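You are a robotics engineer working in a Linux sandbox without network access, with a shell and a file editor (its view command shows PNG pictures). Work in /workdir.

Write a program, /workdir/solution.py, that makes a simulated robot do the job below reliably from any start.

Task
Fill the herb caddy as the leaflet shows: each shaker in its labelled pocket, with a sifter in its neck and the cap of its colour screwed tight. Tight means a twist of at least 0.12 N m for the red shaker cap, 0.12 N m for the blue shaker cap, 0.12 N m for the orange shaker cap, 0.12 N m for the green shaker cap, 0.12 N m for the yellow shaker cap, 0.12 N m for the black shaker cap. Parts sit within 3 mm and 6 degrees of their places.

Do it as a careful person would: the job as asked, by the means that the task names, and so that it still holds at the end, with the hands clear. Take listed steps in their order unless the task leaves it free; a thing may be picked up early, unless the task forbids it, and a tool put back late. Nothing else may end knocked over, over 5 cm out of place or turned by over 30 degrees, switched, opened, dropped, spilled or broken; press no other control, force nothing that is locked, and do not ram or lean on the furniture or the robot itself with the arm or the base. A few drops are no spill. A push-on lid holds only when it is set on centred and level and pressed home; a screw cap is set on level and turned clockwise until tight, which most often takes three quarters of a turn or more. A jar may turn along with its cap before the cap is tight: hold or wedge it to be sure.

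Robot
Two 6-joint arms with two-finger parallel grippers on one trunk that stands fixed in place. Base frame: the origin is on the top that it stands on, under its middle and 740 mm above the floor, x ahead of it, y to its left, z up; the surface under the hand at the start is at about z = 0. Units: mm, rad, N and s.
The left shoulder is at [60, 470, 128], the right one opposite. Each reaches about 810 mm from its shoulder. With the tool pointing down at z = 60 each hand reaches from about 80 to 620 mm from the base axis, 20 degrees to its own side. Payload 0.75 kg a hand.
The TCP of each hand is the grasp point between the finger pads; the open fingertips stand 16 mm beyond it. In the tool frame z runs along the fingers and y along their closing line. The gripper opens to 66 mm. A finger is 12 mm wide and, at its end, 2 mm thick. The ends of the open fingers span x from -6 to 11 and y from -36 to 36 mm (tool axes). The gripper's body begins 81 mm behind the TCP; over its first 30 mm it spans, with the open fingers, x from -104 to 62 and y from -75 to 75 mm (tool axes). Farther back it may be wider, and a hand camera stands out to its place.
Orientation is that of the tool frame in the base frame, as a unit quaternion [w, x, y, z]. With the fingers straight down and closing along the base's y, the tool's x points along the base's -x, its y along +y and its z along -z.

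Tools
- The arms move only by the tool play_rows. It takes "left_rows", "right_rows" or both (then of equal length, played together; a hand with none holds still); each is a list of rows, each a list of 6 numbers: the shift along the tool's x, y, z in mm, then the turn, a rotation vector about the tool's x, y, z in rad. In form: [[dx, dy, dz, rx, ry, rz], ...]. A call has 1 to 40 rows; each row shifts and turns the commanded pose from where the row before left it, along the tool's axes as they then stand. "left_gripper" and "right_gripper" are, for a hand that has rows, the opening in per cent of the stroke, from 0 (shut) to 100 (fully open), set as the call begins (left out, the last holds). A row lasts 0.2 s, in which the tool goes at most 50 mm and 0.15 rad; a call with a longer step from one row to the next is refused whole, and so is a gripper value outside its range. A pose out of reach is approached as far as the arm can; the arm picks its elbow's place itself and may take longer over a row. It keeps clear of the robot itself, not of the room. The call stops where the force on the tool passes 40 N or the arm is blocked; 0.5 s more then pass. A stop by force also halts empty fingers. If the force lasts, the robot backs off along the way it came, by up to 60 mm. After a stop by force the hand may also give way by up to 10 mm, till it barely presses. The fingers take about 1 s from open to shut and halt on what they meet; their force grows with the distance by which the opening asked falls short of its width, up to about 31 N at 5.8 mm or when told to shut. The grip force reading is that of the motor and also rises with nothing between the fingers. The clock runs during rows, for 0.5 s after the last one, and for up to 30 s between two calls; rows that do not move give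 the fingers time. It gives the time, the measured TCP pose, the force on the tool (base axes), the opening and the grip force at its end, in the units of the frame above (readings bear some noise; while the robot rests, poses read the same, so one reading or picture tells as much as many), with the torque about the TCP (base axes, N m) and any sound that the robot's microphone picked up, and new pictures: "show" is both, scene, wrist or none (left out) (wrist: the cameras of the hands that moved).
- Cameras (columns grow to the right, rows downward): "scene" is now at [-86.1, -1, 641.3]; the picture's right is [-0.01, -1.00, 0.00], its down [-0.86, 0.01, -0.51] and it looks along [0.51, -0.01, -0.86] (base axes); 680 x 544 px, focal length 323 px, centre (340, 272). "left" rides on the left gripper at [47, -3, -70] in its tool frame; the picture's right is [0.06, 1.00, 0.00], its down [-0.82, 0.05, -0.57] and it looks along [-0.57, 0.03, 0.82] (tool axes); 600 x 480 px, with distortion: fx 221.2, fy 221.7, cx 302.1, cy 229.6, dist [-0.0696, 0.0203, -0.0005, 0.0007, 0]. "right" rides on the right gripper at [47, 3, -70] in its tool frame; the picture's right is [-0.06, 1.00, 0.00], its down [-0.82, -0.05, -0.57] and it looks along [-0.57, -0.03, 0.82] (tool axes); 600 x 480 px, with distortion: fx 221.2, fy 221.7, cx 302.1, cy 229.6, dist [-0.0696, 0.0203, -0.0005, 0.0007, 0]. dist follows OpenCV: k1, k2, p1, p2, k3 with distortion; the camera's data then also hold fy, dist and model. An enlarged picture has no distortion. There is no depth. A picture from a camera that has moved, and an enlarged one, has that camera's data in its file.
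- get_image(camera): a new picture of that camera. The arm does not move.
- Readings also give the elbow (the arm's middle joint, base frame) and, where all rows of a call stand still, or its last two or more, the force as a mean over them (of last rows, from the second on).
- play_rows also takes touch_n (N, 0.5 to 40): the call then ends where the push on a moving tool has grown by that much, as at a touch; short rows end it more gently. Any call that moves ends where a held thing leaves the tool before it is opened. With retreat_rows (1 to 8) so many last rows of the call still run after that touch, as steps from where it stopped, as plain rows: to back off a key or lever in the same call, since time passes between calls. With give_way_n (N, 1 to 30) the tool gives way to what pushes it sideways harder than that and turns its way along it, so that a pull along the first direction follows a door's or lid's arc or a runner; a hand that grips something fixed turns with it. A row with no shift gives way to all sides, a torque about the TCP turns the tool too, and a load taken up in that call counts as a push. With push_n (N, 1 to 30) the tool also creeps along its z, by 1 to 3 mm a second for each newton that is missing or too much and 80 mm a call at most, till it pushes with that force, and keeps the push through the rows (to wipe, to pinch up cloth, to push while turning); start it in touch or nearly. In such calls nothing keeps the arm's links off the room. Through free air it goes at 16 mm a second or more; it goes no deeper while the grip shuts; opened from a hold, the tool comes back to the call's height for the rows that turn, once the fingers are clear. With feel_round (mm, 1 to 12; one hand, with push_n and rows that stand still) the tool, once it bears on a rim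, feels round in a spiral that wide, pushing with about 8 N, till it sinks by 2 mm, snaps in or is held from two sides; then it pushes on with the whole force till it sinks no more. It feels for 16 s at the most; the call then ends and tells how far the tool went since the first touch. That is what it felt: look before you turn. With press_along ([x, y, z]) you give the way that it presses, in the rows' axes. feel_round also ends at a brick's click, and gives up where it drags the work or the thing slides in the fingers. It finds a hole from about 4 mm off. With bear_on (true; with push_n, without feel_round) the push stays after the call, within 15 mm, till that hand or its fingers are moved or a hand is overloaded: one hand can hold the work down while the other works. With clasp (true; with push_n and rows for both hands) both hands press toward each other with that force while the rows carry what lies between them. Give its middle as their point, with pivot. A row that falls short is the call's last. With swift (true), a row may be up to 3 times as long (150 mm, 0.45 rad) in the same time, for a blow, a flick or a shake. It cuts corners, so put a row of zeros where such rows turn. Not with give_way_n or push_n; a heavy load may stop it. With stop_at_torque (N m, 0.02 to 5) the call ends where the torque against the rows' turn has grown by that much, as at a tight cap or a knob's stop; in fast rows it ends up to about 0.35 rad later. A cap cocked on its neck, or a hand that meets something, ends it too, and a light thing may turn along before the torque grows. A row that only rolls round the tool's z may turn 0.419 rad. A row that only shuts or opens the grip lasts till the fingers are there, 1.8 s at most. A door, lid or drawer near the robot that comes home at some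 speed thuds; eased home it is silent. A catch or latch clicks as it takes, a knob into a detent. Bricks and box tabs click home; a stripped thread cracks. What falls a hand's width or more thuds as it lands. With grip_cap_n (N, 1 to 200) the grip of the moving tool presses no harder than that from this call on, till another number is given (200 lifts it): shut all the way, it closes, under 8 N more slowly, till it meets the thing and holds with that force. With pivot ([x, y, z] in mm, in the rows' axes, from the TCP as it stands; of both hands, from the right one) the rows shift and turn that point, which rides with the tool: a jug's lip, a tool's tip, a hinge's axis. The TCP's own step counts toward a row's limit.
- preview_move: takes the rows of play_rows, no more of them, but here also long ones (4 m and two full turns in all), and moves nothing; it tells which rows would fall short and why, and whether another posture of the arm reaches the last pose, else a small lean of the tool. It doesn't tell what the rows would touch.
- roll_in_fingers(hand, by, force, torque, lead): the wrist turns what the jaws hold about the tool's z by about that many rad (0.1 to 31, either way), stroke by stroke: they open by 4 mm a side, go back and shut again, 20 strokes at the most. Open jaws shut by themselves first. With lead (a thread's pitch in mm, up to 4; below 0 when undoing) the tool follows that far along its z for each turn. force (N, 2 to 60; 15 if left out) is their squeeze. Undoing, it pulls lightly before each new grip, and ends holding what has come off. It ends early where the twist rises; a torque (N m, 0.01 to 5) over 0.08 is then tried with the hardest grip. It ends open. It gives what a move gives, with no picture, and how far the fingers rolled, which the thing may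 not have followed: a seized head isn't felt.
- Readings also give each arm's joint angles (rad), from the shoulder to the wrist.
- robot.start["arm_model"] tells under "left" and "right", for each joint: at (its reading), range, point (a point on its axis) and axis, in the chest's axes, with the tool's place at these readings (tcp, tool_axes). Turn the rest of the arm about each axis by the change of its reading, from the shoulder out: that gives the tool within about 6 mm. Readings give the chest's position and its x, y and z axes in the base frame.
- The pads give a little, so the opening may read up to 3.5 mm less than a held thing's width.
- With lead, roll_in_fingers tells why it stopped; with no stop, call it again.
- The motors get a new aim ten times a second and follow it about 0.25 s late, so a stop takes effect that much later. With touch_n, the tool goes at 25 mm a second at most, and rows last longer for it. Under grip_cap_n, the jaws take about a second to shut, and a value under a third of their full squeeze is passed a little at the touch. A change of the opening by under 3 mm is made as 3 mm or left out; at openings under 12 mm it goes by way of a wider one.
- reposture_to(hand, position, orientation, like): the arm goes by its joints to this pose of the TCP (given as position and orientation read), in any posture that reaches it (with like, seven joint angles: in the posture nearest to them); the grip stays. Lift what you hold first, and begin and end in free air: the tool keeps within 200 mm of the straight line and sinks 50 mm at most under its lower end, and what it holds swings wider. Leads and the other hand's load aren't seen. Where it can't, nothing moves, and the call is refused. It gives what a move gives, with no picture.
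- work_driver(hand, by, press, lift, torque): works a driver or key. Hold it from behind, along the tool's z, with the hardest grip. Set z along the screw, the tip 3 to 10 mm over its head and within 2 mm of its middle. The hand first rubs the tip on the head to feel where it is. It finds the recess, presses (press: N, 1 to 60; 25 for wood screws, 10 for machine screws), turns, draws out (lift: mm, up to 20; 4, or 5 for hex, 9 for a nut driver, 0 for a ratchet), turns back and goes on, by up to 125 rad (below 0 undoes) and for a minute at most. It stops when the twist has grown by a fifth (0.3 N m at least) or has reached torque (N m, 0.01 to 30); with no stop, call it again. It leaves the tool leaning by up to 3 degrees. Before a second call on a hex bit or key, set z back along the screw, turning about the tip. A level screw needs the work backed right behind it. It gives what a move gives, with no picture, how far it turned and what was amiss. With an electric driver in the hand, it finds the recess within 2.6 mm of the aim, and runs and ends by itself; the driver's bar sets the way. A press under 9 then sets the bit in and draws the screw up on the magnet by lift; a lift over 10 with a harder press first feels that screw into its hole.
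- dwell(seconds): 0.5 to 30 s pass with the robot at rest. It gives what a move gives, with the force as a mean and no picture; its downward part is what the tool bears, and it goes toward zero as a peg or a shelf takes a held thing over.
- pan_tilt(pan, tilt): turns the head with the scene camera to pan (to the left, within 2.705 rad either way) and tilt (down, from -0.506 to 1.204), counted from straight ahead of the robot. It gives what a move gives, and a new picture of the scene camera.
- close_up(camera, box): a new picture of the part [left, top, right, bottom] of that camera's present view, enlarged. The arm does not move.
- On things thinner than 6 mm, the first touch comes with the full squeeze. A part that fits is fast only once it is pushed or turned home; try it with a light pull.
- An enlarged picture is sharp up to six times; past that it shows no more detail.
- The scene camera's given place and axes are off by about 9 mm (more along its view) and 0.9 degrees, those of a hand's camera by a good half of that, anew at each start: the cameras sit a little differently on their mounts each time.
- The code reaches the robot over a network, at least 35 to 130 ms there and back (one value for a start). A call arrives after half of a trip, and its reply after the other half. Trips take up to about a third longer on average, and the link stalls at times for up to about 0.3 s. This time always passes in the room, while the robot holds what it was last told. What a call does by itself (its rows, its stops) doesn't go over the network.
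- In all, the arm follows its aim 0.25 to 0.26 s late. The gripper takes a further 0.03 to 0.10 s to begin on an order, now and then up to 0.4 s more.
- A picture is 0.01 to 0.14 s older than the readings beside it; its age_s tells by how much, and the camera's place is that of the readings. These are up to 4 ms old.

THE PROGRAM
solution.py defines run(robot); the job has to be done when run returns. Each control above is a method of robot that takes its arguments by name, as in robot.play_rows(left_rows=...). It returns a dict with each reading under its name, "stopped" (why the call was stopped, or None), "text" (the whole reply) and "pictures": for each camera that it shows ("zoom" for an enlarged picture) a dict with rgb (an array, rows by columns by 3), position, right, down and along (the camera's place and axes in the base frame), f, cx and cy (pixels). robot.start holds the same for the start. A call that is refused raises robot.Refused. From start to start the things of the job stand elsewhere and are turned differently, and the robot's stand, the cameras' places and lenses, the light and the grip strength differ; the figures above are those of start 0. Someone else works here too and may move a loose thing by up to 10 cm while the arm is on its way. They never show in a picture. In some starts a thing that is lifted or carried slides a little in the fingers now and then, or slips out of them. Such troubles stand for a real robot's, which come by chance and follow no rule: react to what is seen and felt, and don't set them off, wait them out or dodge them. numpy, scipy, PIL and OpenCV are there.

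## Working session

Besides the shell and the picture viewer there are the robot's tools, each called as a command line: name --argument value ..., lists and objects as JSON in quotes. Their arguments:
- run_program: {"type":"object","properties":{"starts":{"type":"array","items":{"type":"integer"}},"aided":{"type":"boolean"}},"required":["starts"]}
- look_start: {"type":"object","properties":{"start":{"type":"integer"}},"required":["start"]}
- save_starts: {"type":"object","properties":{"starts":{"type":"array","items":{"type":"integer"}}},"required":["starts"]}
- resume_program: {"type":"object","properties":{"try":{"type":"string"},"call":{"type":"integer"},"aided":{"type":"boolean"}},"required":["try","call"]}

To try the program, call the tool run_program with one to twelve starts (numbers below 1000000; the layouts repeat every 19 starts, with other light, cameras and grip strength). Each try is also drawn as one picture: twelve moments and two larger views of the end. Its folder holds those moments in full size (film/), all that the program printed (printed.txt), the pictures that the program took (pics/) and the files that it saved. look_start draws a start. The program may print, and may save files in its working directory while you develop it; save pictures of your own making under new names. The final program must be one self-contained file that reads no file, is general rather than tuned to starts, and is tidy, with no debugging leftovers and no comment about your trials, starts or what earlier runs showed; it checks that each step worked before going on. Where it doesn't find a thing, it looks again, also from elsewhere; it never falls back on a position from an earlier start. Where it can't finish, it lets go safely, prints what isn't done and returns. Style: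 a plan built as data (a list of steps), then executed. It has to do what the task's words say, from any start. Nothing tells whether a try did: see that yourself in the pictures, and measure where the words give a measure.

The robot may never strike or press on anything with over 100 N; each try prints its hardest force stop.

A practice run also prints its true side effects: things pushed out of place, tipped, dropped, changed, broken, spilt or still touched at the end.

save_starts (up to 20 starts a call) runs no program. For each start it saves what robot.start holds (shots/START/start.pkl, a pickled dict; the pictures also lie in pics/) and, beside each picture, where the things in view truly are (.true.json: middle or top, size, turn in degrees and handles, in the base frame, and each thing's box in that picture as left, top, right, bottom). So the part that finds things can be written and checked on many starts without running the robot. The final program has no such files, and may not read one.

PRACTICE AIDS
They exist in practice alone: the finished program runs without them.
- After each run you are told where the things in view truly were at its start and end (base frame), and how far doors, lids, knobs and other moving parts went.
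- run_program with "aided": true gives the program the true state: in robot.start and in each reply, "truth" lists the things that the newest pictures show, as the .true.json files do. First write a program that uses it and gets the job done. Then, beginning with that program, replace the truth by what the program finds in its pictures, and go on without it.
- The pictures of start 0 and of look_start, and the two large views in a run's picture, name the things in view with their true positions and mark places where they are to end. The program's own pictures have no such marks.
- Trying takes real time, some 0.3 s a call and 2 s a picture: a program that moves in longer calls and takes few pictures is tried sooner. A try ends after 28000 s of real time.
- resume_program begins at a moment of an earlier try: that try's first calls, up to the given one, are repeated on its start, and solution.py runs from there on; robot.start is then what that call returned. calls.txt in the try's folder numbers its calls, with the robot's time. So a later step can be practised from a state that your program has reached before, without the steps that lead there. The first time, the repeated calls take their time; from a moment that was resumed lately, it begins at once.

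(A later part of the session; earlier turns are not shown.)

```bash
cd /workdir && cat src/p3_arm.py src/p4_bench.py
```

```text
# ------------------------------------------------------------------ the arms

JOINTS = [0, 1, 3, 4, 5, 6]
DEAD_BAND = np.array([2.5, 13.0, 5.5, 3.0, 3.5, 3.0]) / 1000
USUAL_LAG = np.array([0.0, -16.0, -7.0, 0.0, 0.0, 0.0]) / 1000
SCATTER = np.array([1.2, 2.0, 3.0, 2.0, 2.5, 2.0]) / 1000
STRAIGHT_ELBOW, WRIST_TO_TCP, FULL_REACH, FULL_ROLL = 0.3, 200.0, 590.0, 2.8
STROKE, TIP = 66.0, 16.0
STILL = [0.0] * 6
SIGHT = np.array([-0.25, 0.0, 0.97])
# What an arm's readings may be off by: joint offsets, sag of shoulder and elbow with reach,
# a shift of the arm's foot, and a nudge of the camera on its mount.
ERROR_SIZES = np.array([0.03] * 6 + [0.015] * 2 + [12, 12, 6] + [4] * 3 + [0.008] * 3)


def fingers(opening):
    """Convex pieces that cover both fingers as the hand's camera sees them, in the tool's frame."""
    pieces = ([(8.5, 0, 16), (8.5, 2.5, 16), (-2, 0, 16), (9, 23, -18), (-42, 14, -52)],
              [(9, 23, -18), (9, 110, -22), (-42, 14, -52), (-29, 13, -67), (9, 110, -67)])
    return [(np.array(piece) + [0, opening / 2, 0]) * [1, side, 1] for piece in pieces for side in (-1, 1)]


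def hand(opening):
    """Points on the outside of the fingers and of the gripper's body, in the tool's frame."""
    profile = ((-3, 9, 2.5, 16), (-7, 9, 7, 8), (-12, 9, 12, 0), (-25, 9, 23, -18), (-30, 9, 45, -24))
    half = [(x, opening / 2 + y, z) for back, front, y, z in profile for x in (back, front)]
    half += [(62, 15, -60), (25, 75, -81), (-25, 75, -81), (-70, 30, -81), (-104, 25, -81), (-104, 0, -81)]
    return np.vstack([np.array(half) * [1, side, 1] for side in (-1, 1)])


def read_pose(reply, side):
    w, x, y, z = reply[side + "_orientation"]
    return pose(Rotation.from_quat([x, y, z, w]).as_matrix(), reply[side + "_position"])


class Chain:
    """An arm's kinematics, both as the motors read them and as they truly are."""

    def __init__(self, start, side):
        model = {key: np.array(value) for key, value in start["arm_model"][side].items()}
        chest = pose(np.array(start["chest axes"], float).T, start["chest position"])
        self.zero, self.limits = model["at"][JOINTS], model["range"][JOINTS]
        self.limits[2, 0] = STRAIGHT_ELBOW
        self.points = carried(chest, model["point"][JOINTS])
        self.axes = model["axis"][JOINTS] @ chest[:3, :3].T
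        self.axes /= np.linalg.norm(self.axes, axis=1, keepdims=True)
        self.home = chest @ pose(turn(turn_of(model["tool_axes"].T)), model["tcp"])
        self.shoulder = self.points[1]
        self.mount = inverse(read_pose(start, side)) @ camera_pose(start["pictures"][side])
        self.errors = np.zeros(len(ERROR_SIZES))

    def forward(self, joints):
        """The tool's pose as it would be read, and its Jacobian."""
        T, points, axes = np.eye(4), [], []
        for rotation, point, axis in zip(turn(self.axes * (joints - self.zero)[:, None]), self.points, self.axes):
            points.append(carried(T, point))
            axes.append(T[:3, :3] @ axis)
            T = T @ pose(rotation, point - rotation @ point)
        T = T @ self.home
        return T, np.hstack([np.cross(axes, T[:3, 3] - points), axes]).T

    def backward(self, target, joints):
        """The joints, nearest to the given ones, at which this pose would be read."""
        for _ in range(40):
            T, jacobian = self.forward(joints)
            step = np.linalg.lstsq(jacobian, way_between(T, target), rcond=None)[0]
            joints = np.clip(joints + step * min(1, 0.3 / (np.abs(step).max() + 1e-12)), *self.limits.T)
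            if np.abs(step).max() < 1e-5:
                break
        return joints

    def offsets(self, place):
        reach = apart(place, self.shoulder) / 450 - 1
        return self.errors[:6] + reach * np.r_[0, self.errors[6:8], 0, 0, 0]

    def true_pose(self, joints):
        place = self.forward(joints + self.errors[:6])[0][:3, 3] + self.errors[8:11]
        return shifted(self.forward(joints + self.offsets(place))[0], self.errors[8:11])

    def joints_for(self, target, near):
        offsets = self.offsets(target[:3, 3])
        return self.backward(shifted(target, -self.errors[8:11]), near + offsets) - offsets

    def camera(self):
        """The hand camera's pose in the tool's frame."""
        return self.mount @ nudge(self.errors[11:])

    def fit_errors(self, sightings, caddy):
        """Fits the errors to sightings of the caddy: (joints, its pose for the camera, firmness).

        Returns the worst miss that is left, in standard deviations.
        """
        slack = np.diag([0.25] * 3 + [0.0012] * 3) ** 2
        weights = [np.linalg.cholesky(np.linalg.inv(np.linalg.inv(firmness) + slack)).T for *_, firmness in sightings]

        def misses(scaled):
            self.errors = scaled * ERROR_SIZES
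            view = self.camera()
            return np.concatenate([scaled] + [weight @ nudge_of(inverse(caddy) @ self.true_pose(joints) @ view @ seen)
                                              for weight, (joints, seen, _) in zip(weights, sightings)])

        best = least_squares(misses, self.errors / ERROR_SIZES, ftol=1e-4)
        return float(np.abs(misses(best.x)).max())

    def looking_at(self, point, distance, roll, lean=(0, 0)):
        """A tool pose within reach from which the camera sees this point clear of the fingers."""
        azimuth = bearing(np.asarray(point) - self.shoulder)
        for outward in np.arange(lean[0], 0.9, 0.01):
            rotation = turn(azimuth * UP) @ turn([lean[1], -outward, 0]) @ turn(roll * UP) @ DOWN
            target = pose(rotation, point - rotation @ (self.mount[:3, 3] + distance * SIGHT))
            if self.stretch(target) <= FULL_REACH - 15:
                return target
        raise Trouble("that place cannot be looked at")

    def radius(self, places):
        return apart(places, self.shoulder + self.errors[8:11])

    def stretch(self, target):
        """How far the wrist is from the shoulder when the tool has this pose."""
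        wrist = target[:3, 3] - WRIST_TO_TCP * target[:3, 2]
        return float(np.linalg.norm(wrist - self.shoulder - self.errors[8:11]))

    def within_reach(self, target, point=(0, 0, 0)):
        """The pose itself, or leant outward about a point of the tool as little as it takes to reach it."""
        axis = np.cross(heading(bearing(target[:3, 3] - self.shoulder)), UP)
        for lean in np.arange(0, 0.7, 0.005):
            rotation = turn(lean * axis) @ target[:3, :3]
            leant = pose(rotation, carried(target, point) - rotation @ point)
            if self.stretch(leant) <= FULL_REACH:
                return leant
        raise Trouble("that place is out of reach")

    def polar(self, T):
        """A pose as azimuth, radius, height, two tilts and roll: good numbers to interpolate."""
        azimuth = bearing(T[:3, 3] - self.shoulder)
        local = turn(-azimuth * UP) @ T[:3, :3]
        axis = np.cross(-UP, local[:, 2])
        tilt = axis * tilt_of(T) / max(np.linalg.norm(axis), 1e-9)
        return np.array([azimuth, apart(T[:3, 3], self.shoulder), T[2, 3], *tilt[:2], yaw_of(turn(-tilt) @ local)])

    def from_polar(self, numbers):
        azimuth, radius, z, *tilt, roll = numbers
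        return pose(turn(azimuth * UP) @ turn([*tilt, 0]) @ turn(roll * UP) @ DOWN,
                    at_height(self.shoulder + radius * heading(azimuth), z))

    def roll_for(self, place, yaw):
        return wrapped(yaw - bearing(np.asarray(place) - self.shoulder))


class Arm:
    """Moves one hand to true poses, making up for the dead band of each joint."""

    def __init__(self, robot, side):
        self.robot, self.side = robot, side
        self.mirror = np.array([1, 1 if side == "left" else -1, 1])
        self.chain = Chain(robot.start, side)
        self.take(robot.start)
        self.aim = self.joints.copy()
        self.lag = USUAL_LAG.copy()
        self.lost = True
        self.held = None
        self.gains = np.ones(3)
        self.lens = View(robot.start["pictures"][side], np.eye(4), self.gains)

    def take(self, reply):
        """Keeps a reply's readings."""
        self.joints = self.chain.backward(read_pose(reply, self.side), np.array(reply[self.side + "_joint angles"])[JOINTS])
        self.opening = reply[self.side + "_opening"]
        self.twist = float(self.tool[:3, 2] @ reply[self.side + "_moment"])
        self.reply = reply
        return reply

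    @property
    def tool(self):
        return self.chain.true_pose(self.joints)

    def look(self, points=None):
        """A picture of the hand's camera with the fingers masked; given points, a close-up of them."""
        if points is None:
            picture = self.robot.get_image(camera=self.side)["pictures"][self.side]
            gains = balance_of(picture["rgb"])
            self.gains = self.gains if gains is None else gains
        else:
            self.lens.camera = self.tool @ self.chain.camera()
            picture = self.robot.close_up(camera=self.side, box=self.lens.box_round(points))["pictures"]["zoom"]
        self.joints = self.chain.backward(camera_pose(picture) @ inverse(self.chain.mount), self.joints)
        view = View(picture, self.tool @ self.chain.camera(), self.gains)
        return view.without(carried(self.tool, piece) for piece in fingers(self.opening))

    def rows(self, rows, opening=None, **options):
        options[self.side + "_rows"] = [[float(value) for value in row] for row in rows]
        if opening is not None:
            options[self.side + "_gripper"] = float(np.clip(100 * opening / STROKE, 0, 100))
        return self.take(self.robot.play_rows(**options))

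    def grip(self, opening):
        self.rows([STILL], opening)

    def relax(self):
        """Stops pressing on whatever the tool touches."""
        self.command([self.joints + self.lag])

    def roll(self, angle, step, **options):
        """Rolls the tool clockwise, by at most `step` a row."""
        count = max(int(np.ceil(abs(angle) / step)), 1)
        self.aim = self.aim + np.r_[np.zeros(5), angle]
        if self.rows([[0, 0, 0, 0, 0, angle / count]] * count + [STILL], **options)["stopped"]:
            self.let_feel(self.reply)

    def let_feel(self, reply):
        """Takes the reply of a call in which the robot chose its own aim."""
        self.take(reply)
        self.aim, self.lost = self.joints + self.lag, True
        return reply

    def regain_aim(self):
        """Sets the commanded pose anew, after it has been changed by the robot; needs free air."""
        aim = self.joints + self.lag
        T = self.chain.forward(aim)[0]
        x, y, z, w = Rotation.from_matrix(T[:3, :3]).as_quat()
        self.take(self.robot.reposture_to(hand=self.side, position=T[:3, 3].tolist(), orientation=[w, x, y, z],
                                          like=np.insert(aim, 2, 0).tolist()))
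        self.aim, self.lost = aim, False

    def command(self, aims, opening=None):
        """Leads the commanded joints through these aims; False if the robot stopped on the way."""
        rows = []
        for aim in aims:
            count = 1
            while True:
                poses = [self.chain.forward(joints)[0] for joints in np.linspace(self.aim, aim, count + 1)]
                steps = np.array([nudge_of(inverse(a) @ b) for a, b in zip(poses, poses[1:])])
                if (np.linalg.norm(steps.reshape(-1, 2, 3), axis=2) < [49, 0.148]).all():
                    break
                count += 1
            rows.extend(steps)
            self.aim = aim
        rows.append(STILL)
        for first in range(0, len(rows), 40):
            if self.rows(rows[first:first + 40], opening)["stopped"]:
                self.let_feel(self.reply)
                return False
        return True

    def follow(self, path, opening=None, free=True):
        """Goes through joint values, each joint led by its lag and, while it moves, by its dead band."""
        aims, last, way = [], self.joints, np.zeros(6)
        for joints in path:
            moves = np.abs(joints - last) > 0.0008
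            way = np.where(moves, np.sign(joints - last), way)
            last = np.where(moves, joints, last)
            aims.append(last + self.lag + way * DEAD_BAND)
        done = self.command(aims, opening)
        if done and free:
            self.lag += np.abs(way) * np.clip(0.4 * (last - self.joints), -0.02, 0.02)
        return done

    def path_through(self, targets, speed):
        """Joint values, one a row, for an eased move round the shoulder through these poses."""
        chain = self.chain
        keys = np.array([chain.polar(T) for T in [self.tool, *targets]])
        change = np.abs(np.diff(keys, axis=0))
        length = np.maximum(np.linalg.norm(change[:, :3] * [keys[:, 1].max(), 1, 1], axis=1) / speed,
                            (change[:, 0] + np.linalg.norm(change[:, 3:], axis=1)) / 0.14)
        path, joints = [], self.joints
        for first, last, rows in zip(keys, keys[1:], length):
            count = int(np.ceil(1.3 * rows + 1e-6))
            shares = np.arange(1, count + 1) / count
            for share in shares - 0.045 * np.sin(2 * np.pi * shares):
                joints = chain.joints_for(chain.within_reach(chain.from_polar(first + share * (last - first))), joints)
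                path.append(joints)
        return path

    def move(self, *targets, speed=45.0, opening=None, free=True):
        """Goes through these poses, at `speed` mm a row at most."""
        if not self.follow(self.path_through(targets, speed), opening, free) and free:
            raise Trouble(f"the {self.side} arm was stopped: {self.reply['stopped']}")

    def travel(self, target, height, opening=None):
        """Goes to a pose by way of a safe height."""
        here = self.tool
        if self.lost:
            self.move(raised(here, height), free=False)
            self.regain_aim()
            here = self.tool
        over = [raised(T, height) for T in (here, target) if T[2, 3] < height - 3]
        near = apart(here[:3, 3], target[:3, 3]) < 12 and abs(wrapped(yaw_of(here) - yaw_of(target))) < 0.3
        self.move(*([] if near else over), target, opening=opening)

    def settle(self, target, point=(0, 0, 0), level=0.8, upright=1.2, tries=7):
        """Small moves of few joints, till a point of the tool is at its place in the target pose."""
        weights = 1 / np.array([level, level, upright, 0.017, 0.017, 0.025])
        target = self.chain.within_reach(target, point)
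        for left in range(tries, -1, -1):
            tool = self.tool
            miss = weights * way_between(tool @ pose(None, point), target @ pose(None, point))
            if max(np.hypot(*miss[:2]), np.hypot(*miss[3:5]), *np.abs(miss[[2, 5]])) < 1:
                return True
            if left:
                jacobian = self.chain.forward(self.joints)[1]
                jacobian[:3] += np.cross(jacobian[3:].T, tool[:3, :3] @ np.asarray(point, float)).T
                self.follow([self.joints + surest_step(jacobian * weights[:, None], miss)])
        return False


def surest_step(jacobian, miss):
    """The joint step that mends a miss best, given that each joint that moves stops a little off."""
    best, least = None, np.inf
    for count in range(1, 64):
        used = np.array([count >> i & 1 for i in range(6)], bool)
        step = np.zeros(6)
        step[used] = np.linalg.lstsq(jacobian[:, used], miss, rcond=None)[0]
        cost = np.sum((jacobian @ step - miss) ** 2) + np.sum((jacobian * used * SCATTER) ** 2)
        if cost < least:
            best, least = step, cost
    return best
# ------------------------------------------------------------------ what stands where

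Thing = namedtuple("Thing", "kind colour pose")
Post = namedtuple("Post", "place radius top")

ZONES = [((60, -250), (560, 250)), ((60, 90), (560, 530)), ((60, -530), (560, -90))]
PARKING, SAFE_HEIGHT = np.array([300.0, 400.0, 220.0]), 132.0
# The views that calibrate an arm: distance, roll, lean outward and sideways.
CALIBRATION_VIEWS = [(190, 0, (0, 0)), (230, -0.9, (0, 0.25)), (200, -1.8, (0, 0)), (240, -2.6, (0.2, -0.2)),
                     (180, -0.3, (-0.2, -0.25)), (240, 0.8, (0.35, 0)), (190, 1.6, (0, 0.15)), (230, 2.6, (0, 0))]
# Where the left hand looks for what the head does not find; the right one does so on its own side.
LOOKOUTS = [(200, 90), (400, 90), (450, 280), (250, 280), (400, 460)]
# How far a pose may be from what is expected: a shift and a turn.
UNCALIBRATED = (30, 30, 15, 0.1, 0.1, 0.2)
FROM_AFAR = (8, 8, 2.5, 0.006, 0.006, 0.2)
STANDING = (8, 8, 1.0, 0.004, 0.004, 0.2)
LYING = (8, 8, 3.0, 0.05, 0.05, 0.2)
NEAR_BY = (3, 3, 0.7, 0.002, 0.002, 0.02)
IN_POCKET = (0.8, 0.8, 0.4, 0.004, 0.004, 0.04)
IN_HAND = (3, 3, 3, 0.02, 0.02, 0.1)


def bodies_of(things):
    return [carried(thing.pose, body_of(thing.kind)) for thing in things]


def on_table(T):
    return standing(at_height(T[:3, 3], 0), yaw_of(T))


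class Bench:
    """The arms, and what is known of the things on the table."""

    def __init__(self, robot):
        self.robot = robot
        self.arms = [Arm(robot, side) for side in ("right", "left")]
        self.levelling = None
        self.overview = None
        self.caddy = None
        self.loose = []
        self.seated = {}

    # -- looking from the head

    def park(self, arm):
        place = PARKING * arm.mirror
        if np.linalg.norm(arm.tool[:3, 3] - place) > 25:
            arm.travel(pointing_down(place, bearing(place - arm.chain.shoulder)), 180)

    def use(self, arm):
        """Gets the other arm out of this one's way."""
        for other in self.arms:
            if other is not arm:
                self.park(other)
        return arm

    def scene(self, zone=None):
        """A picture of the scene camera, or a close-up of a zone of the table."""
        if zone is None:
            picture = self.robot.get_image(camera="scene")["pictures"]["scene"]
        else:
            box = self.overview.box_round(at_height(grid(*zip(*zone)), 20))
            picture = self.robot.close_up(camera="scene", box=box)["pictures"]["zoom"]
        gains = balance_of(picture["rgb"])
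        levelling = np.eye(4) if self.levelling is None else self.levelling
        return View(picture, levelling @ camera_pose(picture), np.ones(3) if gains is None else gains)

    def survey(self):
        """Finds the caddy and all loose things anew, with both arms out of the way."""
        for arm in sorted(self.arms, key=lambda arm: abs(arm.tool[1, 3])):
            self.park(arm)
        self.overview = self.scene()
        views = [self.scene(ZONES[0])]
        if not self.seated:
            self.sight_caddy(views[0])
        views += [self.scene(zone) for zone in ZONES[1:]]
        wanted = [("sifter", None)] + [(kind, colour) for kind in ("shaker", "cap") for colour in POCKETS
                                       if (kind, colour) not in self.seated]
        self.loose = []
        for kind, colour in wanted:
            fits = [fit for view, zone in zip(views, ZONES) for fit in find(view, kind, colour, *zone, FROM_AFAR)]
            for fit in sorted(fits, key=clarity, reverse=True):
                self.note(Thing(kind, colour, fit.pose))

    def note(self, thing):
        """Adds a thing to the loose ones, unless it is known already or is one in the caddy."""
        place = thing.pose[:3, 3]
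        known = any(apart(place, other.pose[:3, 3]) < 25 or thing.colour and thing[:2] == other[:2]
                    for other in self.loose)
        if not known and self.caddy_gap(place) > 0:
            self.loose.append(thing)

    def forget(self, thing):
        self.loose = [other for other in self.loose if other is not thing]

    def sight_caddy(self, view):
        """Finds the empty caddy; the first time, its level top sets the scene camera straight."""
        first = self.levelling is None
        fits = find(view, "caddy", None, *ZONES[0], (30, 30, 12, 0.02, 0.02, 0.2) if first else STANDING, 0.0)
        if not fits:
            raise Trouble("the caddy is not to be seen")
        seen = fits[0].pose
        if first:
            eye = view.camera[:3, 3]
            rotation = turn(yaw_of(seen) * UP) @ seen[:3, :3].T
            levelling = pose(rotation, eye - rotation @ eye)
            self.levelling = shifted(levelling, -(levelling @ seen)[2, 3] * UP)
            seen = self.levelling @ seen
            for each in (view, self.overview):
                each.camera = self.levelling @ each.camera
        self.caddy = on_table(seen)

    # -- looking from the hand

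    def calibrate(self, side):
        """Learns the errors of an arm's readings from the caddy's labels, seen from several sides."""
        arm = self.use(next(arm for arm in self.arms if arm.side == side))
        sightings, chain = [], arm.chain
        for view in CALIBRATION_VIEWS:
            arm.travel(chain.looking_at(self.caddy[:3, 3] + CADDY_TOP * UP, *view), SAFE_HEIGHT)
            view = arm.look()
            fit = find_near(view, "caddy", None, self.caddy, 50, UNCALIBRATED)
            if fit is not None:
                sightings.append((arm.joints, inverse(view.camera) @ fit.pose, fit.firmness))
            if fit is None or chain.fit_errors(sightings, self.caddy) > 6:
                chain.errors = np.zeros_like(chain.errors)
                raise Trouble(f"the {arm.side} hand does not see the caddy where it was")

    def search(self, kind, colour):
        """Looks over the table with each hand's camera for a thing that the head does not find."""
        for arm in self.arms:
            for lookout in LOOKOUTS:
                place = at_height(lookout, 0) * arm.mirror
                self.use(arm).travel(arm.chain.looking_at(place, 270, 0), SAFE_HEIGHT)
                view = self.towards(arm, arm.look(), place, self.things_in_caddy())
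                for fit in find(view, kind, colour, place[:2] - 130, place[:2] + 130, LYING):
                    self.note(Thing(kind, colour, fit.pose))
                if any(thing[:2] == (kind, colour) for thing in self.loose):
                    return

    def towards(self, arm, view, place, things=None):
        """The view, masked where a held thing, or a thing nearer than this place, is in the way."""
        eye = view.camera[:3, 3]
        if things is None:
            things = [thing for thing in self.loose + self.things_in_caddy()
                      if 25 < apart(thing.pose[:3, 3], place) and apart(thing.pose[:3, 3], eye) < apart(place, eye)]
        held = [arm.held._replace(pose=arm.tool @ arm.held.pose)] if arm.held else []
        return view.without(bodies_of(things + held))

    def sight(self, arm, thing, within, doubt, view=None):
        """A thing as the hand's camera finds it near its known place; with no view, in a close-up."""
        view = view or arm.look(carried(thing.pose, 1.4 * body_of(thing.kind)))
        fit = find_near(self.towards(arm, view, thing.pose[:3, 3]), *thing, within, doubt)
        if fit is None:
            raise Trouble(f"the {thing.kind} is not where it was")
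        return thing._replace(pose=fit.pose)

    def fit_caddy(self, arm, view, guess, doubt):
        """The caddy's pose as the hand sees it between the things in it, or None."""
        view = self.towards(arm, view, guess[:3, 3], self.loose + self.things_in_caddy(guess))
        fit = fit_outline(view, "caddy", None, guess, doubt, (6, 4, 3, 2, 1.2, 0.8))
        return fit.pose if fit.seen >= LEAST_SEEN["caddy"] and fit.count >= 30 else None

    def check_caddy(self, arm):
        """Corrects the caddy's pose to what this hand sees; if it has gone, seeks it from higher up."""
        seen = self.fit_caddy(arm, arm.look(), on_table(self.caddy), NEAR_BY)
        if seen is None:
            self.seek_caddy(arm)
            raise Trouble("the caddy was not where it had been")
        self.caddy = seen

    def seek_caddy(self, arm):
        place = self.caddy[:3, 3]
        for roll in (0, 1.5, -1.5):
            arm.travel(arm.chain.looking_at(place, 310, roll), 180)
            view = arm.look()
            for rough in spot_caddy(view, None, place[:2] - 120, place[:2] + 120, 0.0):
                seen = self.fit_caddy(arm, view, rough, STANDING)
                if seen is not None:
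                    self.caddy = seen
                    return

    def check_held(self, arm):
        """Measures how the held thing sits in the fingers."""
        kind, colour, seat = arm.held
        view = arm.look(carried(arm.tool @ seat, 1.25 * body_of(kind)))
        fit = find_near(view, kind, colour, arm.tool @ seat, 8, IN_HAND)
        if fit is None:
            raise Trouble(f"the {kind} is not seen in the fingers")
        arm.held = Thing(kind, colour, inverse(arm.tool) @ fit.pose)

    # -- room

    def things_in_caddy(self, caddy=None):
        caddy = self.caddy if caddy is None else caddy
        return [Thing(kind, colour, caddy @ seat) for (kind, colour), seat in self.seated.items()]

    def pocket(self, colour):
        return self.caddy @ standing((*POCKETS[colour], POCKET_FLOOR))

    def caddy_gap(self, points):
        """How far points are from the caddy, seen from above; below zero within it."""
        beyond = np.abs(carried(inverse(self.caddy), points)[..., :2]) - CADDY_HALF
        return np.linalg.norm(np.maximum(beyond, 0), axis=-1) + np.minimum(beyond.max(-1), 0)

    def posts(self):
        """Upright cylinders round all that stands on the table, the robot's mast and feet included."""
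        posts = [Post((0, 0), 35, 700), Post((0, 0), 62, 20)]
        for arm in self.arms:
            posts += [Post(arm.chain.shoulder, 80, 180), Post(arm.chain.shoulder, 112, 22)]
        for kind, _, T in self.loose + self.things_in_caddy():
            posts.append(Post(T[:3, 3], KINDS[kind].width / 2 + 3 * (kind == "shaker"), T[2, 3] + KINDS[kind].top))
        return posts

    def clearance(self, points, but):
        """The least gap between these points and all things except the ones at one place."""
        gaps = [np.maximum(self.caddy_gap(points), points[:, 2] - CADDY_TOP)]
        gaps += [np.maximum(apart(points, post.place) - post.radius, points[:, 2] - post.top)
                 for post in self.posts() if apart(post.place, but) > 15]
        return float(np.min(gaps))

    def bare(self, points):
        """Whether the last survey showed bare table at each of these points."""
        return self.overview.share("wood", at_height(points, 0)) > 0.4
```

```bash
cd /workdir && cat src/p5_work.py src/p6_job.py
```

```text
# ------------------------------------------------------------------ handling

# How a thing is taken: the TCP's height over its foot, its axis along the tool's x, the open gap,
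# and how it may stand.
Grasp = namedtuple("Grasp", "height ahead opening doubt")
GRASPS = {"shaker": Grasp(58.0, 3.0, 60.0, STANDING), "sifter": Grasp(23.5, 3.0, 47.0, LYING),
          "cap": Grasp(21.0, 0.0, 56.0, STANDING)}
PICKING_REACH = 566.0


def grasp_of(thing, yaw):
    """The tool pose, of this heading, that takes a thing."""
    grasp, own = GRASPS[thing.kind], yaw - yaw_of(thing.pose)
    return thing.pose @ pointing_down(grasp.ahead * heading(own) + grasp.height * UP, own)


def yaws_for(kind, yaw):
    """The headings from which a thing of this kind and heading can be held."""
    return yaw + np.arange(0, 2 * np.pi - 0.01, np.pi / 2 if kind == "shaker" else np.pi / 12)


def fingers_on(arm, kind):
    """Whether the shut fingers stand as far apart as such a thing is wide."""
    return abs(arm.opening + 1.5 - KINDS[kind].width) < 4


def unevenness(view, thing, yaw):
    """How strong the edges are where the fingertips would come down: a tray's rim shows so."""
    across, along = heading(yaw + np.pi / 2), heading(yaw)
    spots = grid([*range(-32, -21, 2), *range(22, 33, 2)], range(-12, 9, 2))
    points = thing.pose[:3, 3] + 9 * UP + spots[..., :1] * across + spots[..., 1:] * along
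    grey = np.log(view.sample(view.pixels(points)).mean(-1) + 10)
    change = [np.abs(np.diff(part, axis=axis))[np.delete(seen, 0, axis) & np.delete(seen, -1, axis)]
              for part, seen in zip(np.split(grey, 2), np.split(view.shows(points), 2)) for axis in (0, 1)]
    return float(np.mean(np.append(ramp(np.concatenate(change), 0.06, 0.2), 0.1)))


class Hands(Bench):
    """Takes things up and puts them down."""

    def merit(self, arm, tool, opening, place):
        """How good a tool pose is to work in: clear of things, and easy on the wrist."""
        roll = abs(arm.chain.roll_for(place, yaw_of(tool)))
        points = carried(tool, hand(opening))
        ahead = max(points[:, 0].max() - 500, 0)
        return min(self.clearance(points, place), 12) - roll - 100 * (roll > FULL_ROLL) - 0.1 * ahead

    def best_yaw(self, arm, thing, view=None):
        def merit(yaw):
            rough = unevenness(view, thing, yaw) if view and thing.kind != "shaker" else 0
            return self.merit(arm, grasp_of(thing, yaw), GRASPS[thing.kind].opening, thing.pose[:3, 3]) - 60 * rough

        return max(yaws_for(thing.kind, yaw_of(thing.pose)), key=merit)

    def close_on(self, arm, thing, yaw):
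        """Takes a last close look at a thing from just above it, goes down and shuts the fingers."""
        kind, grasp = thing.kind, GRASPS[thing.kind]
        over = TIP + KINDS[kind].top + 8 - grasp.height
        arm.travel(shifted(grasp_of(thing, yaw), over * UP), SAFE_HEIGHT, grasp.opening)
        thing = self.sight(arm, thing, 8, grasp.doubt)
        if kind == "shaker":
            yaw += wrapped(yaw_of(thing.pose) - yaw, np.pi / 2)
        arm.move(grasp_of(thing, yaw), speed=12)
        arm.settle(grasp_of(thing, yaw), level=1.5, upright=0.8 if kind == "sifter" else 1.5)
        seat = inverse(arm.tool) @ thing.pose
        seat[1, 3] = 0
        arm.grip(0)
        if not fingers_on(arm, kind):
            raise Trouble(f"the fingers did not close on the {kind}")
        return thing._replace(pose=seat)

    def pick(self, arm, thing):
        grasp = GRASPS[thing.kind]
        yaw = self.best_yaw(self.use(arm), thing)
        arm.travel(raised(grasp_of(thing, yaw), SAFE_HEIGHT), SAFE_HEIGHT, grasp.opening)
        view = arm.look()
        self.forget(thing)
        thing = self.sight(arm, thing, 20, grasp.doubt, view)
        arm.held = self.close_on(arm, thing, self.best_yaw(arm, thing, view))
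        arm.move(shifted(arm.tool, 15 * UP), speed=12)

    def holding(self, arm, place, yaw, above=0.0):
        """The tool pose, of about this heading, in which the held thing stands at a pose or above it."""
        twist = yaw - yaw_of(place @ inverse(arm.held.pose))
        if arm.held.kind == "shaker":
            twist -= wrapped(twist, np.pi / 2)
        tool = place @ standing(above * UP, twist) @ inverse(arm.held.pose)
        return arm.chain.within_reach(tool, arm.held.pose[:3, 3])

    def carry(self, arm, place, outward=None):
        """Brings the held thing high over a pose, its camera looking `outward` if it can; gives the heading."""
        def merit(yaw):
            facing_out = 0 if outward is None else 3 * np.cos(yaw - bearing(outward))
            return self.merit(arm, self.holding(arm, place, yaw), arm.opening + 10, place[:3, 3]) + facing_out

        yaw = max(yaws_for(arm.held.kind, yaw_of(place)), key=merit)
        over = self.holding(arm, place, yaw, SAFE_HEIGHT - TIP - place[2, 3])
        arm.travel(over, over[2, 3])
        return yaw

    def let_go(self, arm):
        """Opens the fingers and draws them straight up."""
        arm.held = None
        arm.relax()
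        arm.grip(min(arm.opening + 13, STROKE))
        arm.move(raised(arm.tool, SAFE_HEIGHT), speed=25, free=False)

    def free_place(self, arms):
        """A roomy place on the bare table that these arms reach."""
        places = at_height(grid(np.arange(90, 420, 5), np.arange(-400, 401, 5)).reshape(-1, 2), 0)
        reach = np.max([arm.chain.radius(places) for arm in arms], 0)
        room = [self.caddy_gap(places) - 55, np.full(len(places), 20)]
        room += [apart(places, post.place) - post.radius - (115 if post.top > 120 else 55) for post in self.posts()]
        fit = self.bare(places[:, None] + circle(32, 0, 8)[0]).all(1) & (reach < PICKING_REACH)
        score = np.where(fit, np.min(room, 0) - 0.05 * np.abs(reach - 400), -np.inf)
        if score.max() < -45:
            raise Trouble("there is no free place on the table")
        return places[score.argmax()]

    def set_down(self, arm, arms):
        """Stands the held thing on the table, where these arms can take it."""
        place = standing(self.free_place(arms))
        yaw = self.carry(self.use(arm), place)
        arm.move(self.holding(arm, place, yaw, 22), speed=30)
        self.check_held(arm)
        arm.move(self.holding(arm, place, yaw, 4), speed=8)
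        arm.move(self.holding(arm, place, yaw, -3), speed=3, free=False)
        thing = arm.held._replace(pose=on_table(arm.tool @ arm.held.pose))
        self.loose.append(thing)
        self.let_go(arm)
        return thing
# ------------------------------------------------------------------ the job

# Each part's way in: how far above its place it meets the rim, and how far past its place it is pressed.
Entry = namedtuple("Entry", "rim press")
ENTRIES = {"shaker": Entry(CADDY_TOP - POCKET_FLOOR, 3.0), "sifter": Entry(SHAKER_TOP - NECK, 4.0),
           "cap": Entry(SIFTER_TOP, 4.0)}
EASY_REACH, WORKING_REACH, LONGEST_SLIDE = 549.0, 557.0, 42.0
# Twists as the wrist reads them, its own friction included; 0.12 N m is asked for.
FIRM, TIGHT = 0.18, 0.3
# How far the wrist rolls, and how far a tight cap is turned back to square its shaker in the pocket.
WRIST_STOP, POCKET_PLAY = 2.85, 0.125


class Job(Hands):
    """The steps of the plan; each can be called again after a trouble."""

    def __init__(self, robot):
        super().__init__(robot)
        self.slid = np.zeros(3)
        self.turned = {}
        self.tight = set()

    def reach_to(self, places):
        """How far the nearer arm has to reach to each place."""
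        return np.min([arm.chain.radius(places) for arm in self.arms], 0)

    def nearer_arm(self, place):
        return min(self.arms, key=lambda arm: arm.chain.radius(place))

    # -- the caddy

    def best_slide(self):
        """The shift over bare table that brings the caddy's open pockets within easy reach."""
        pockets = np.array([self.pocket(colour)[:3, 3] for colour in POCKETS if colour not in self.tight])
        ring = grid(*[np.linspace(-half - 7, half + 7, 25) for half in CADDY_HALF])
        ring = carried(self.caddy, at_height(np.vstack([ring[0], ring[-1], ring[:, 0], ring[:, -1]]), 0))
        eye = self.overview.camera[:3, 3]

        def cost(shift):
            swept = np.vstack([ring + shift, ring + shift / 2])
            swept = swept[np.minimum(self.caddy_gap(swept), self.caddy_gap(swept + (eye - swept) * CADDY_TOP / eye[2])) > 4]
            blocked = shift.any() and not self.bare(swept).all()
            return 10 * max(self.reach_to(pockets + shift).max() - EASY_REACH, 0) + np.linalg.norm(shift) + 1e4 * blocked

        shifts = at_height(grid(np.arange(-42, 1, 3), np.arange(-42, 43, 3)).reshape(-1, 2), 0)
        return min((shift for shift in shifts if np.linalg.norm(self.slid + shift) <= LONGEST_SLIDE), key=cost)

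    def draw_caddy_near(self):
        """Slides the caddy a little, if a pocket is beyond both arms' reach, by a wall or a shaker in it."""
        if all(self.reach_to(self.pocket(colour)[:3, 3]) < WORKING_REACH for colour in POCKETS if colour not in self.tight):
            return
        shift = self.best_slide()
        if np.linalg.norm(shift) < 5:
            return
        if ("shaker", "red") in self.seated:
            handle = standing((*POCKETS["red"], POCKET_FLOOR + GRASPS["shaker"].height))
        else:
            handle = standing((*np.mean([POCKETS["red"], POCKETS["black"]], 0), CADDY_TOP - 13 + TIP))
        arm = self.use(self.nearer_arm(carried(self.caddy, handle[:3, 3])))
        own = min((0, np.pi), key=lambda own: abs(arm.chain.roll_for(self.caddy[:3, 3], yaw_of(self.caddy) + own)))
        handle = handle @ pointing_down(3 * heading(own), own)
        for height in (SAFE_HEIGHT + 20, handle[2, 3] + 30):
            arm.travel(raised(self.caddy @ handle, height), SAFE_HEIGHT, 56)
            self.check_caddy(arm)
        arm.move(self.caddy @ handle, speed=12)
        arm.grip(0)
        if not 33 < arm.opening < 46:
            raise Trouble("the fingers did not close on the caddy")
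        before, tool = self.caddy, arm.tool
        arm.move(shifted(tool, shift), speed=5, free=False)
        self.caddy = shifted(before, at_height(arm.tool[:3, 3] - tool[:3, 3], 0))
        self.slid += at_height(self.caddy[:3, 3] - before[:3, 3], 0)
        self.let_go(arm)
        self.check_caddy(arm)

    # -- bringing a part

    def locate(self, kind, colour):
        """The loose things that can serve as this part; looks again, then from the hands, if there is none."""
        colour = None if kind == "sifter" else colour
        for look in (list, self.survey, lambda: self.search(kind, colour)):
            look()
            things = [thing for thing in self.loose if thing[:2] == (kind, colour)]
            if things:
                return things
        raise Trouble(f"no {kind} is to be found")

    def fetch(self, kind, colour):
        """Takes a part into a hand that reaches its pocket, by way of the table if it lies too far off."""
        self.draw_caddy_near()
        pocket = self.pocket(colour)[:3, 3]
        able = [arm for arm in self.arms if arm.chain.radius(pocket) < WORKING_REACH] or [self.nearer_arm(pocket)]
        holder = next((arm for arm in self.arms if arm.held), None)
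        if holder is None:
            things = self.locate(kind, colour)

            def near(arm, thing):
                place = thing.pose[:3, 3]
                return arm.chain.radius(place) < PICKING_REACH or arm is self.nearer_arm(place)

            def supply(arm):
                return sum(near(arm, thing) for thing in things)

            arm = max(able, key=supply)
            thing = min(things, key=lambda thing: (not near(arm, thing), apart(thing.pose[:3, 3], pocket)))
            holder = arm if near(arm, thing) else self.nearer_arm(thing.pose[:3, 3])
            self.pick(holder, thing)
        if holder in able:
            return self.use(holder)
        self.pick(able[0], self.set_down(holder, self.arms))
        return able[0]

    # -- putting it in

    def place_of(self, kind, colour):
        if kind == "shaker":
            return self.pocket(colour)
        return standing(carried(self.caddy @ self.seated["shaker", colour], NECK * UP))

    def check_shaker(self, arm, colour):
        """Measures where a shaker stands in its pocket, if enough of it shows."""
        shaker = self.caddy @ self.seated["shaker", colour]
        view = self.towards(arm, arm.look(carried(shaker, 1.2 * body_of("shaker"))), shaker[:3, 3])
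        fit = find_near(view, "shaker", colour, shaker, 2, IN_POCKET)
        if fit is not None:
            seat = inverse(self.caddy) @ fit.pose
            self.seated["shaker", colour] = standing(at_height(seat[:3, 3], POCKET_FLOOR), yaw_of(seat))

    def insert(self, arm, colour):
        """Lowers the held part into its place, and keeps hold of it."""
        kind = arm.held.kind
        place = self.place_of(kind, colour)
        yaw = self.carry(arm, place, place[:3, 3] - self.caddy[:3, 3])
        self.check_caddy(arm)
        if kind == "shaker":
            arm.move(self.holding(arm, self.pocket(colour), yaw, ENTRIES[kind].rim + 18), speed=25)
            self.check_caddy(arm)
        else:
            self.check_shaker(arm, colour)
        self.check_held(arm)
        place = self.place_of(kind, colour)
        if kind == "cap":
            yaw = self.wind_up(arm)
        if not self.lower(arm, place, yaw):
            raise Trouble(f"the {kind} does not go in")
        self.seated[kind, colour] = inverse(self.caddy) @ standing(place[:3, 3], yaw_of(arm.tool @ arm.held.pose))

    def lower(self, arm, place, yaw):
        """Centres the held part over the rim and lets it in, feeling round if it catches; True if it is home."""
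        entry = ENTRIES[arm.held.kind]

        def height():
            return (arm.tool @ arm.held.pose)[2, 3] - place[2, 3]

        hover = self.holding(arm, place, yaw, entry.rim + 4)
        arm.move(hover, speed=10)
        arm.settle(hover, arm.held.pose[:3, 3], level=0.6)
        arm.move(self.holding(arm, place, yaw, entry.rim - 8), speed=4, free=False)
        if height() > entry.rim - 3.5:
            arm.let_feel(arm.rows([STILL] * 3, push_n=10, feel_round=4))
        else:
            arm.move(self.holding(arm, place, yaw, -entry.press), speed=6, free=False)
        if height() < 3.5 and arm.held.kind != "shaker":
            self.check_held(arm)
        return height() < 3.5

    def confirm(self, arm, kind, colour):
        """Looks whether a part that has been let go sits in its place, and notes how."""
        self.check_caddy(arm)
        place = self.caddy @ self.seated[kind, colour]
        seen = self.sight(arm, Thing(kind, colour, place), 3, STANDING if kind == "shaker" else LYING).pose
        if apart(seen[:3, 3], place[:3, 3]) > 4 or seen[2, 3] > place[2, 3] + 3.5:
            raise Trouble(f"the {kind} does not sit in its place")
        return seen

    def put_in(self, kind, colour):
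        if (kind, colour) not in self.seated:
            arm = self.fetch(kind, colour)
            self.insert(arm, colour)
            self.let_go(arm)
        else:
            arm = self.hover_over(colour)
        self.confirm(arm, kind, colour)

    def hover_over(self, colour):
        pocket = self.pocket(colour)[:3, 3]
        arm = self.use(self.nearer_arm(pocket))
        roll = np.clip(arm.chain.roll_for(pocket, bearing(pocket - self.caddy[:3, 3])), -FULL_ROLL, FULL_ROLL)
        yaw = bearing(pocket - arm.chain.shoulder) + roll
        arm.travel(pointing_down(at_height(pocket, SAFE_HEIGHT), yaw), SAFE_HEIGHT, STROKE)
        return arm

    # -- screwing a cap

    def wind_up(self, arm):
        """Rolls the free hand back as far as it goes; gives its heading."""
        arm.roll(-FULL_ROLL - arm.joints[5], 0.35)
        return yaw_of(arm.tool)

    def nip_up(self, arm):
        """Turns on in small steps, reading the twist at rest; True once it is well over what is asked."""
        firm = 0
        for step in range(16):
            if arm.joints[5] > WRIST_STOP + 0.06 or step > 5 and not firm:
                break
            arm.roll(0.025, 0.025)
            firm += arm.twist > FIRM
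            if firm >= (2 if arm.twist > TIGHT else 8):
                return True
        return False

    def twist(self, arm, colour):
        """Turns a gripped cap until it is tight or the wrist can go no farther, and lets go of it."""
        start = arm.joints[5]
        for _ in range(5):
            if arm.joints[5] > WRIST_STOP - 0.05 or not fingers_on(arm, "cap"):
                break
            arm.roll(min(3.8, WRIST_STOP - arm.joints[5]), 0.1, stop_at_torque=0.1)
            if (arm.reply["stopped"] or arm.twist > FIRM) and self.nip_up(arm):
                self.tight.add(colour)
                arm.roll(-POCKET_PLAY, 0.05)
                break
        self.turned[colour] = self.turned.get(colour, 0) + arm.joints[5] - start
        self.let_go(arm)

    def screw_on(self, colour):
        if ("cap", colour) not in self.seated:
            arm = self.fetch("cap", colour)
            self.insert(arm, colour)
            arm.held = None
            self.twist(arm, colour)
        else:
            arm = self.hover_over(colour)
        for _ in range(4):
            seen = self.confirm(arm, "cap", colour)
            if colour in self.tight:
                return
            self.close_on(arm, Thing("cap", colour, standing(seen[:3, 3])), self.wind_up(arm))
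            self.twist(arm, colour)
        raise Trouble("the cap does not get tight")

    # -- troubles and the end

    def recover(self):
        """Frees the hands of all but a thing that is still held, and looks at everything anew."""
        for arm in self.arms:
            if arm.held and fingers_on(arm, arm.held.kind):
                arm.move(raised(arm.tool, SAFE_HEIGHT - TIP + arm.held.pose[2, 3]), speed=20, free=False)
            else:
                self.let_go(arm)
        self.survey()

    def finish(self):
        """Leaves both hands empty and clear of the work."""
        for arm in self.arms:
            if arm.held:
                self.set_down(arm, [arm])
            self.park(arm)


ORDER = ("orange", "red", "green", "blue", "black", "yellow")
Step = namedtuple("Step", "words action arguments")
PLAN = ([Step("find the caddy and its parts", Job.survey, ())]
        + [Step(f"calibrate the {side} arm", Job.calibrate, (side,)) for side in ("right", "left")]
        + [Step(f"stand the {colour} shaker in its pocket", Job.put_in, ("shaker", colour)) for colour in ORDER]
        + [Step(f"put a sifter in the {colour} shaker", Job.put_in, ("sifter", colour)) for colour in ORDER]
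        + [Step(f"screw the {colour} cap tight", Job.screw_on, (colour,)) for colour in ORDER]
        + [Step("clear the hands", Job.finish, ())])
ATTEMPTS = 5


def carry_out(job, step):
    """Tries a step, again after each trouble; True once it has worked."""
    for attempt in range(ATTEMPTS):
        try:
            if attempt:
                job.recover()
            step.action(job, *step.arguments)
            return True
        except (Trouble, job.robot.Refused) as trouble:
            print(f"{step.words}: {trouble}")
    return False


def run(robot):
    job = Job(robot)
    for number, step in enumerate(PLAN):
        if not carry_out(job, step):
            carry_out(job, PLAN[-1])
            print("Not done: " + "; ".join(step.words for step in PLAN[number:-1]))
            return
    print("The caddy is filled.")
```

```bash
cd /workdir && cat dev/head.py dev/full.py dev/rep.py dev/build.sh dev/sub.py dev/mont.py; ls; ls runs | tail -30; ls shots | head -50
```

```text
# ---- dev only
import sys, pickle, time as _time
np.set_printoptions(precision=1, suppress=True, linewidth=200)
class Rec:
    def __init__(s, robot):
        s._r=robot; s.start=robot.start; s.Refused=robot.Refused; s.n=0; s.truth=robot.start.get('truth'); s.t=0; s.log=open('moves.txt','w',buffering=1); s.last={}
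    def __getattr__(s,name):
        f=getattr(s._r,name)
        def g(**k):
            if s.n>1800: raise SystemExit('call cap')
            r=f(**k); s.n+=1
            if r.get('truth'):
                s.truth=r['truth']
            s.t=r.get('time',s.t)
            side=k.get('hand') or ('left' if 'left_rows' in k else 'right' if 'right_rows' in k else None)
            if side:
                rows=k.get(side+'_rows',[]); o={a:b for a,b in k.items() if not a.endswith('_rows') and a not in('hand','position','orientation','like')}
                snd=[(a,b) for a,b in r.items() if 'sound' in a or 'heard' in a]
                print(s.n,s.t,name[:4],side,len(rows),o,r[side+'_position'],'q7',r[side+'_joint angles'][6],'F',r[side+'_wrist_force'],'Mz',r[side+'_moment'][2],'op',r[side+'_opening'],r[side+'_grasp_force'],r['stopped'] or '',snd or '',file=s.log)
                if r['stopped'] and 'stop_at_torque' not in k or snd: print('    !!',s.n,r['stopped'],snd)
            return r
        return g
def tr(robot,name): return [t for t in (robot.truth or []) if name in t['name']]
def deg(a): return np.round(np.degrees(a),2)
def ps(T): return '%s y%.1f t%.1f'%(T[:3,3],np.degrees(yaw_of(T)),np.degrees(tilt_of(T)))
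def err(a,T): return np.round(way_between(T,a.tool)*[1,1,1,57.3,57.3,57.3],1)
def dump_state(b,name,step=None):
    robot=ROBOT
    d={k:v for k,v in b.__dict__.items() if k not in('robot','arms','loose','overview')}
    d=dict(own=d,step=step,call=robot.n+robot.base,start={k:v for k,v in robot.start0.items() if k!='truth'},loose=[tuple(t) for t in b.loose],overview=b.overview and {**b.overview.__dict__,'maps':{},'image':b.overview.image.astype('f2')},
           arms=[dict(errors=a.chain.errors,aim=a.aim,lag=a.lag,lost=a.lost,held=a.held and tuple(a.held),gains=a.gains,joints=a.joints,opening=a.opening) for a in b.arms])
    pickle.dump(d,open(name+'.pkl','wb'))
def load_state(robot,path):
    d=pickle.load(open(path,'rb')); robot.start=robot.start0=d['start']; b=Job(robot); robot.base=d.get('call',0)
    b.__dict__.update(d.get('own') or {k:d[k] for k in('levelling','caddy','seated')}); b.loose=[Thing(*t) for t in d['loose']]
    b.overview=View.__new__(View); b.overview.__dict__.update(d['overview']); b.overview.image=b.overview.image.astype('f4')
    for a,x in zip(b.arms,d['arms']):
        a.chain.errors=x.pop('errors'); h=x.pop('held'); a.__dict__.update(x); a.held=h and Thing(*h)
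    return b,d.get('step')
def _save_fit(view,kind,colour,guess,within,doubt,f):
    pickle.dump(dict(kind=kind,colour=colour,guess=guess,within=within,doubt=doubt,fit=f and tuple(f),view={**view.__dict__,'maps':{},'image':view.image.clip(0,255).astype('u1'),'clear':view.clear.astype('u1')}),open('fit_%04d_%s.pkl'%(ROBOT.n,kind),'wb'))
def _wrap():
    global find_near
    inner=find_near
    def find_near(view,kind,colour,guess,within,doubt):
        f=inner(view,kind,colour,guess,within,doubt)
        if kind!='caddy' or f is None:
            print('      see',kind,colour,'w%d'%within,'NONE' if f is None else '%s s%.2f n%d'%(way_between(guess,f.pose)*[1,1,1,57.3,57.3,57.3],f.seen,f.count),'#%d'%ROBOT.n)
            if f is None or f.seen<.62 or np.linalg.norm(way_between(guess,f.pose)[:3])>(3 if within<10 else 12): _save_fit(view,kind,colour,guess,within,doubt,f)
        return f
    def trace_(cls,name,after=None):
        fn=getattr(cls,name)
        def w(self,*a,**k):
            n=ROBOT.n; old=copy.copy(self.__dict__); r=fn(self,*a,**k)
            print('   ',name,after(self,old,r,*a) if after else '','#%d-%d'%(n,ROBOT.n)); return r
        setattr(cls,name,w)
    trace_(Bench,'check_caddy',lambda s,o,r,a:way_between(o['caddy'],s.caddy)[[0,1,2,5]]*[1,1,1,57.3])
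    trace_(Bench,'seek_caddy',lambda s,o,r,a:ps(s.caddy))
    trace_(Bench,'check_held',lambda s,o,r,a:ps(a.held.pose))
    trace_(Bench,'search')
    trace_(Hands,'pick',lambda s,o,r,a,t:(a.side,t.kind,t.colour,ps(t.pose),a.opening))
    trace_(Hands,'set_down',lambda s,o,r,*a:ps(r.pose))
    trace_(Job,'best_slide',lambda s,o,r:(r,s.reach_to(np.array([s.pocket(c)[:3,3] for c in POCKETS])).max(),s.reach_to(np.array([s.pocket(c)[:3,3]+r for c in POCKETS])).max()))
    trace_(Job,'lower',lambda s,o,r,a,p,y:(r,'FELT' if a.lost else '',str(way_between(p,a.tool@a.held.pose)[:5]*[1,1,1,57,57]),'r%.0f'%a.chain.radius(p[:3,3])))
    trace_(Job,'twist',lambda s,o,r,a,c:('TIGHT' if c in s.tight else 'loose','%.2f'%s.turned.get(c,0)))
    trace_(Job,'confirm',lambda s,o,r,a,k,c:ps(inverse(s.pocket(c))@r))
_wrap()
def begin(robot):
    global ROBOT
    ROBOT=Rec(robot); ROBOT.start0=ROBOT.start; ROBOT.base=0; sys.stdout=open('out.txt','w',buffering=1); return ROBOT
def go(job,first=0,last=99):
    t0=_time.time()
    for i,step in list(enumerate(PLAN))[first:last]:
        print('STEP',i,step.words,'call',ROBOT.n+ROBOT.base,'t',ROBOT.t,'real %.0f'%(_time.time()-t0))
        if i: dump_state(job,'state_%02d'%i,i)
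        if not carry_out(job,step):
            print('FAILED',step.words); carry_out(job,PLAN[-1]); return
        if i==0: print('  caddy',ps(job.caddy),'loose',len(job.loose))
    dump_state(job,'state_end',i+1); print('DONE call',ROBOT.n+ROBOT.base,'t',ROBOT.t,'real %.0f'%(_time.time()-t0))
def run(robot):
    robot=begin(robot); go(Job(robot))
import sys,re,glob
for d in sys.argv[1:]:
    L=open(d+'/out.txt').read().split('\n'); print('==',d)
    for l in L:
        if 'see ' in l and 'NONE' not in l and 'not' not in l: continue
        if l.startswith(('    check_caddy','    check_held')): continue
        print(l.replace('np.True_','T').replace('np.False_','F').replace("'",'').replace('np.float64',''))
#!/bin/bash
cd /workdir
python3 - "$@" <<'P'
import sys,glob
parts=[open(f).read().strip('\n') for f in sorted(glob.glob('src/p*.py'))]
if len(sys.argv)>1: parts+=[open('dev/head.py').read()]+[open(f).read() for f in sys.argv[1:]]
open('solution.py','w').write('\n\n\n'.join(parts)+'\n')
P
python3 -m py_compile solution.py && wc -l solution.py
def sub(p,*prs):
    p='/workdir/'+p; s=open(p).read()
    for a,b in zip(prs[::2],prs[1::2]):
        assert a in s,a
        s=s.replace(a,b)
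    open(p,'w').write(s)
def between(p,a,b,new):
    p='/workdir/'+p; s=open(p).read(); i=s.index(a); j=s.index(b,i) if b else len(s)
    open(p,'w').write(s[:i]+new+s[j:])
import sys, numpy as np
from PIL import Image, ImageDraw
def mont(ims,out='pics/m.png',cols=2,w=680,labels=None):
    T=[]
    for i,im in enumerate(ims):
        if isinstance(im,str): im=Image.open(im).convert('RGB')
        elif isinstance(im,np.ndarray): im=Image.fromarray(np.clip(im,0,255).astype('u1'))
        im=im.resize((w,int(w*.8)),Image.LANCZOS)
        if labels: ImageDraw.Draw(im).text((4,4),str(labels[i]),fill=(255,0,255))
        T.append(np.array(im))
    while len(T)%cols: T.append(T[0]*0)
    Image.fromarray(np.vstack([np.hstack(T[i:i+cols]) for i in range(0,len(T),cols)])).save(out)
if __name__=='__main__':
    mont(sys.argv[3:],cols=int(sys.argv[1]),w=int(sys.argv[2]),labels=[f.split('/')[-1] for f in sys.argv[3:]])
__pycache__
all_true.txt
dev
pics
runs
shots
solution.py
src
start0
002_start2
003_start2
004_start0
004_start1
004_start9
005_start1
006_start4
007_start4
009_start0
009_start2
009_start3
010_start0
011_start1
012_start3
013_start3
014_start3
015_start3
016_start3
017_start3
018_start3
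019_start3
020_start3
021_start3
021_start6
0
1
10
11
116
117
12
13
135
136
14
15
154
155
16
17
173
174
18
192
193
2
21
22
3
4
40
41
5
59
6
60
7
78
79
8
9
97
98
```

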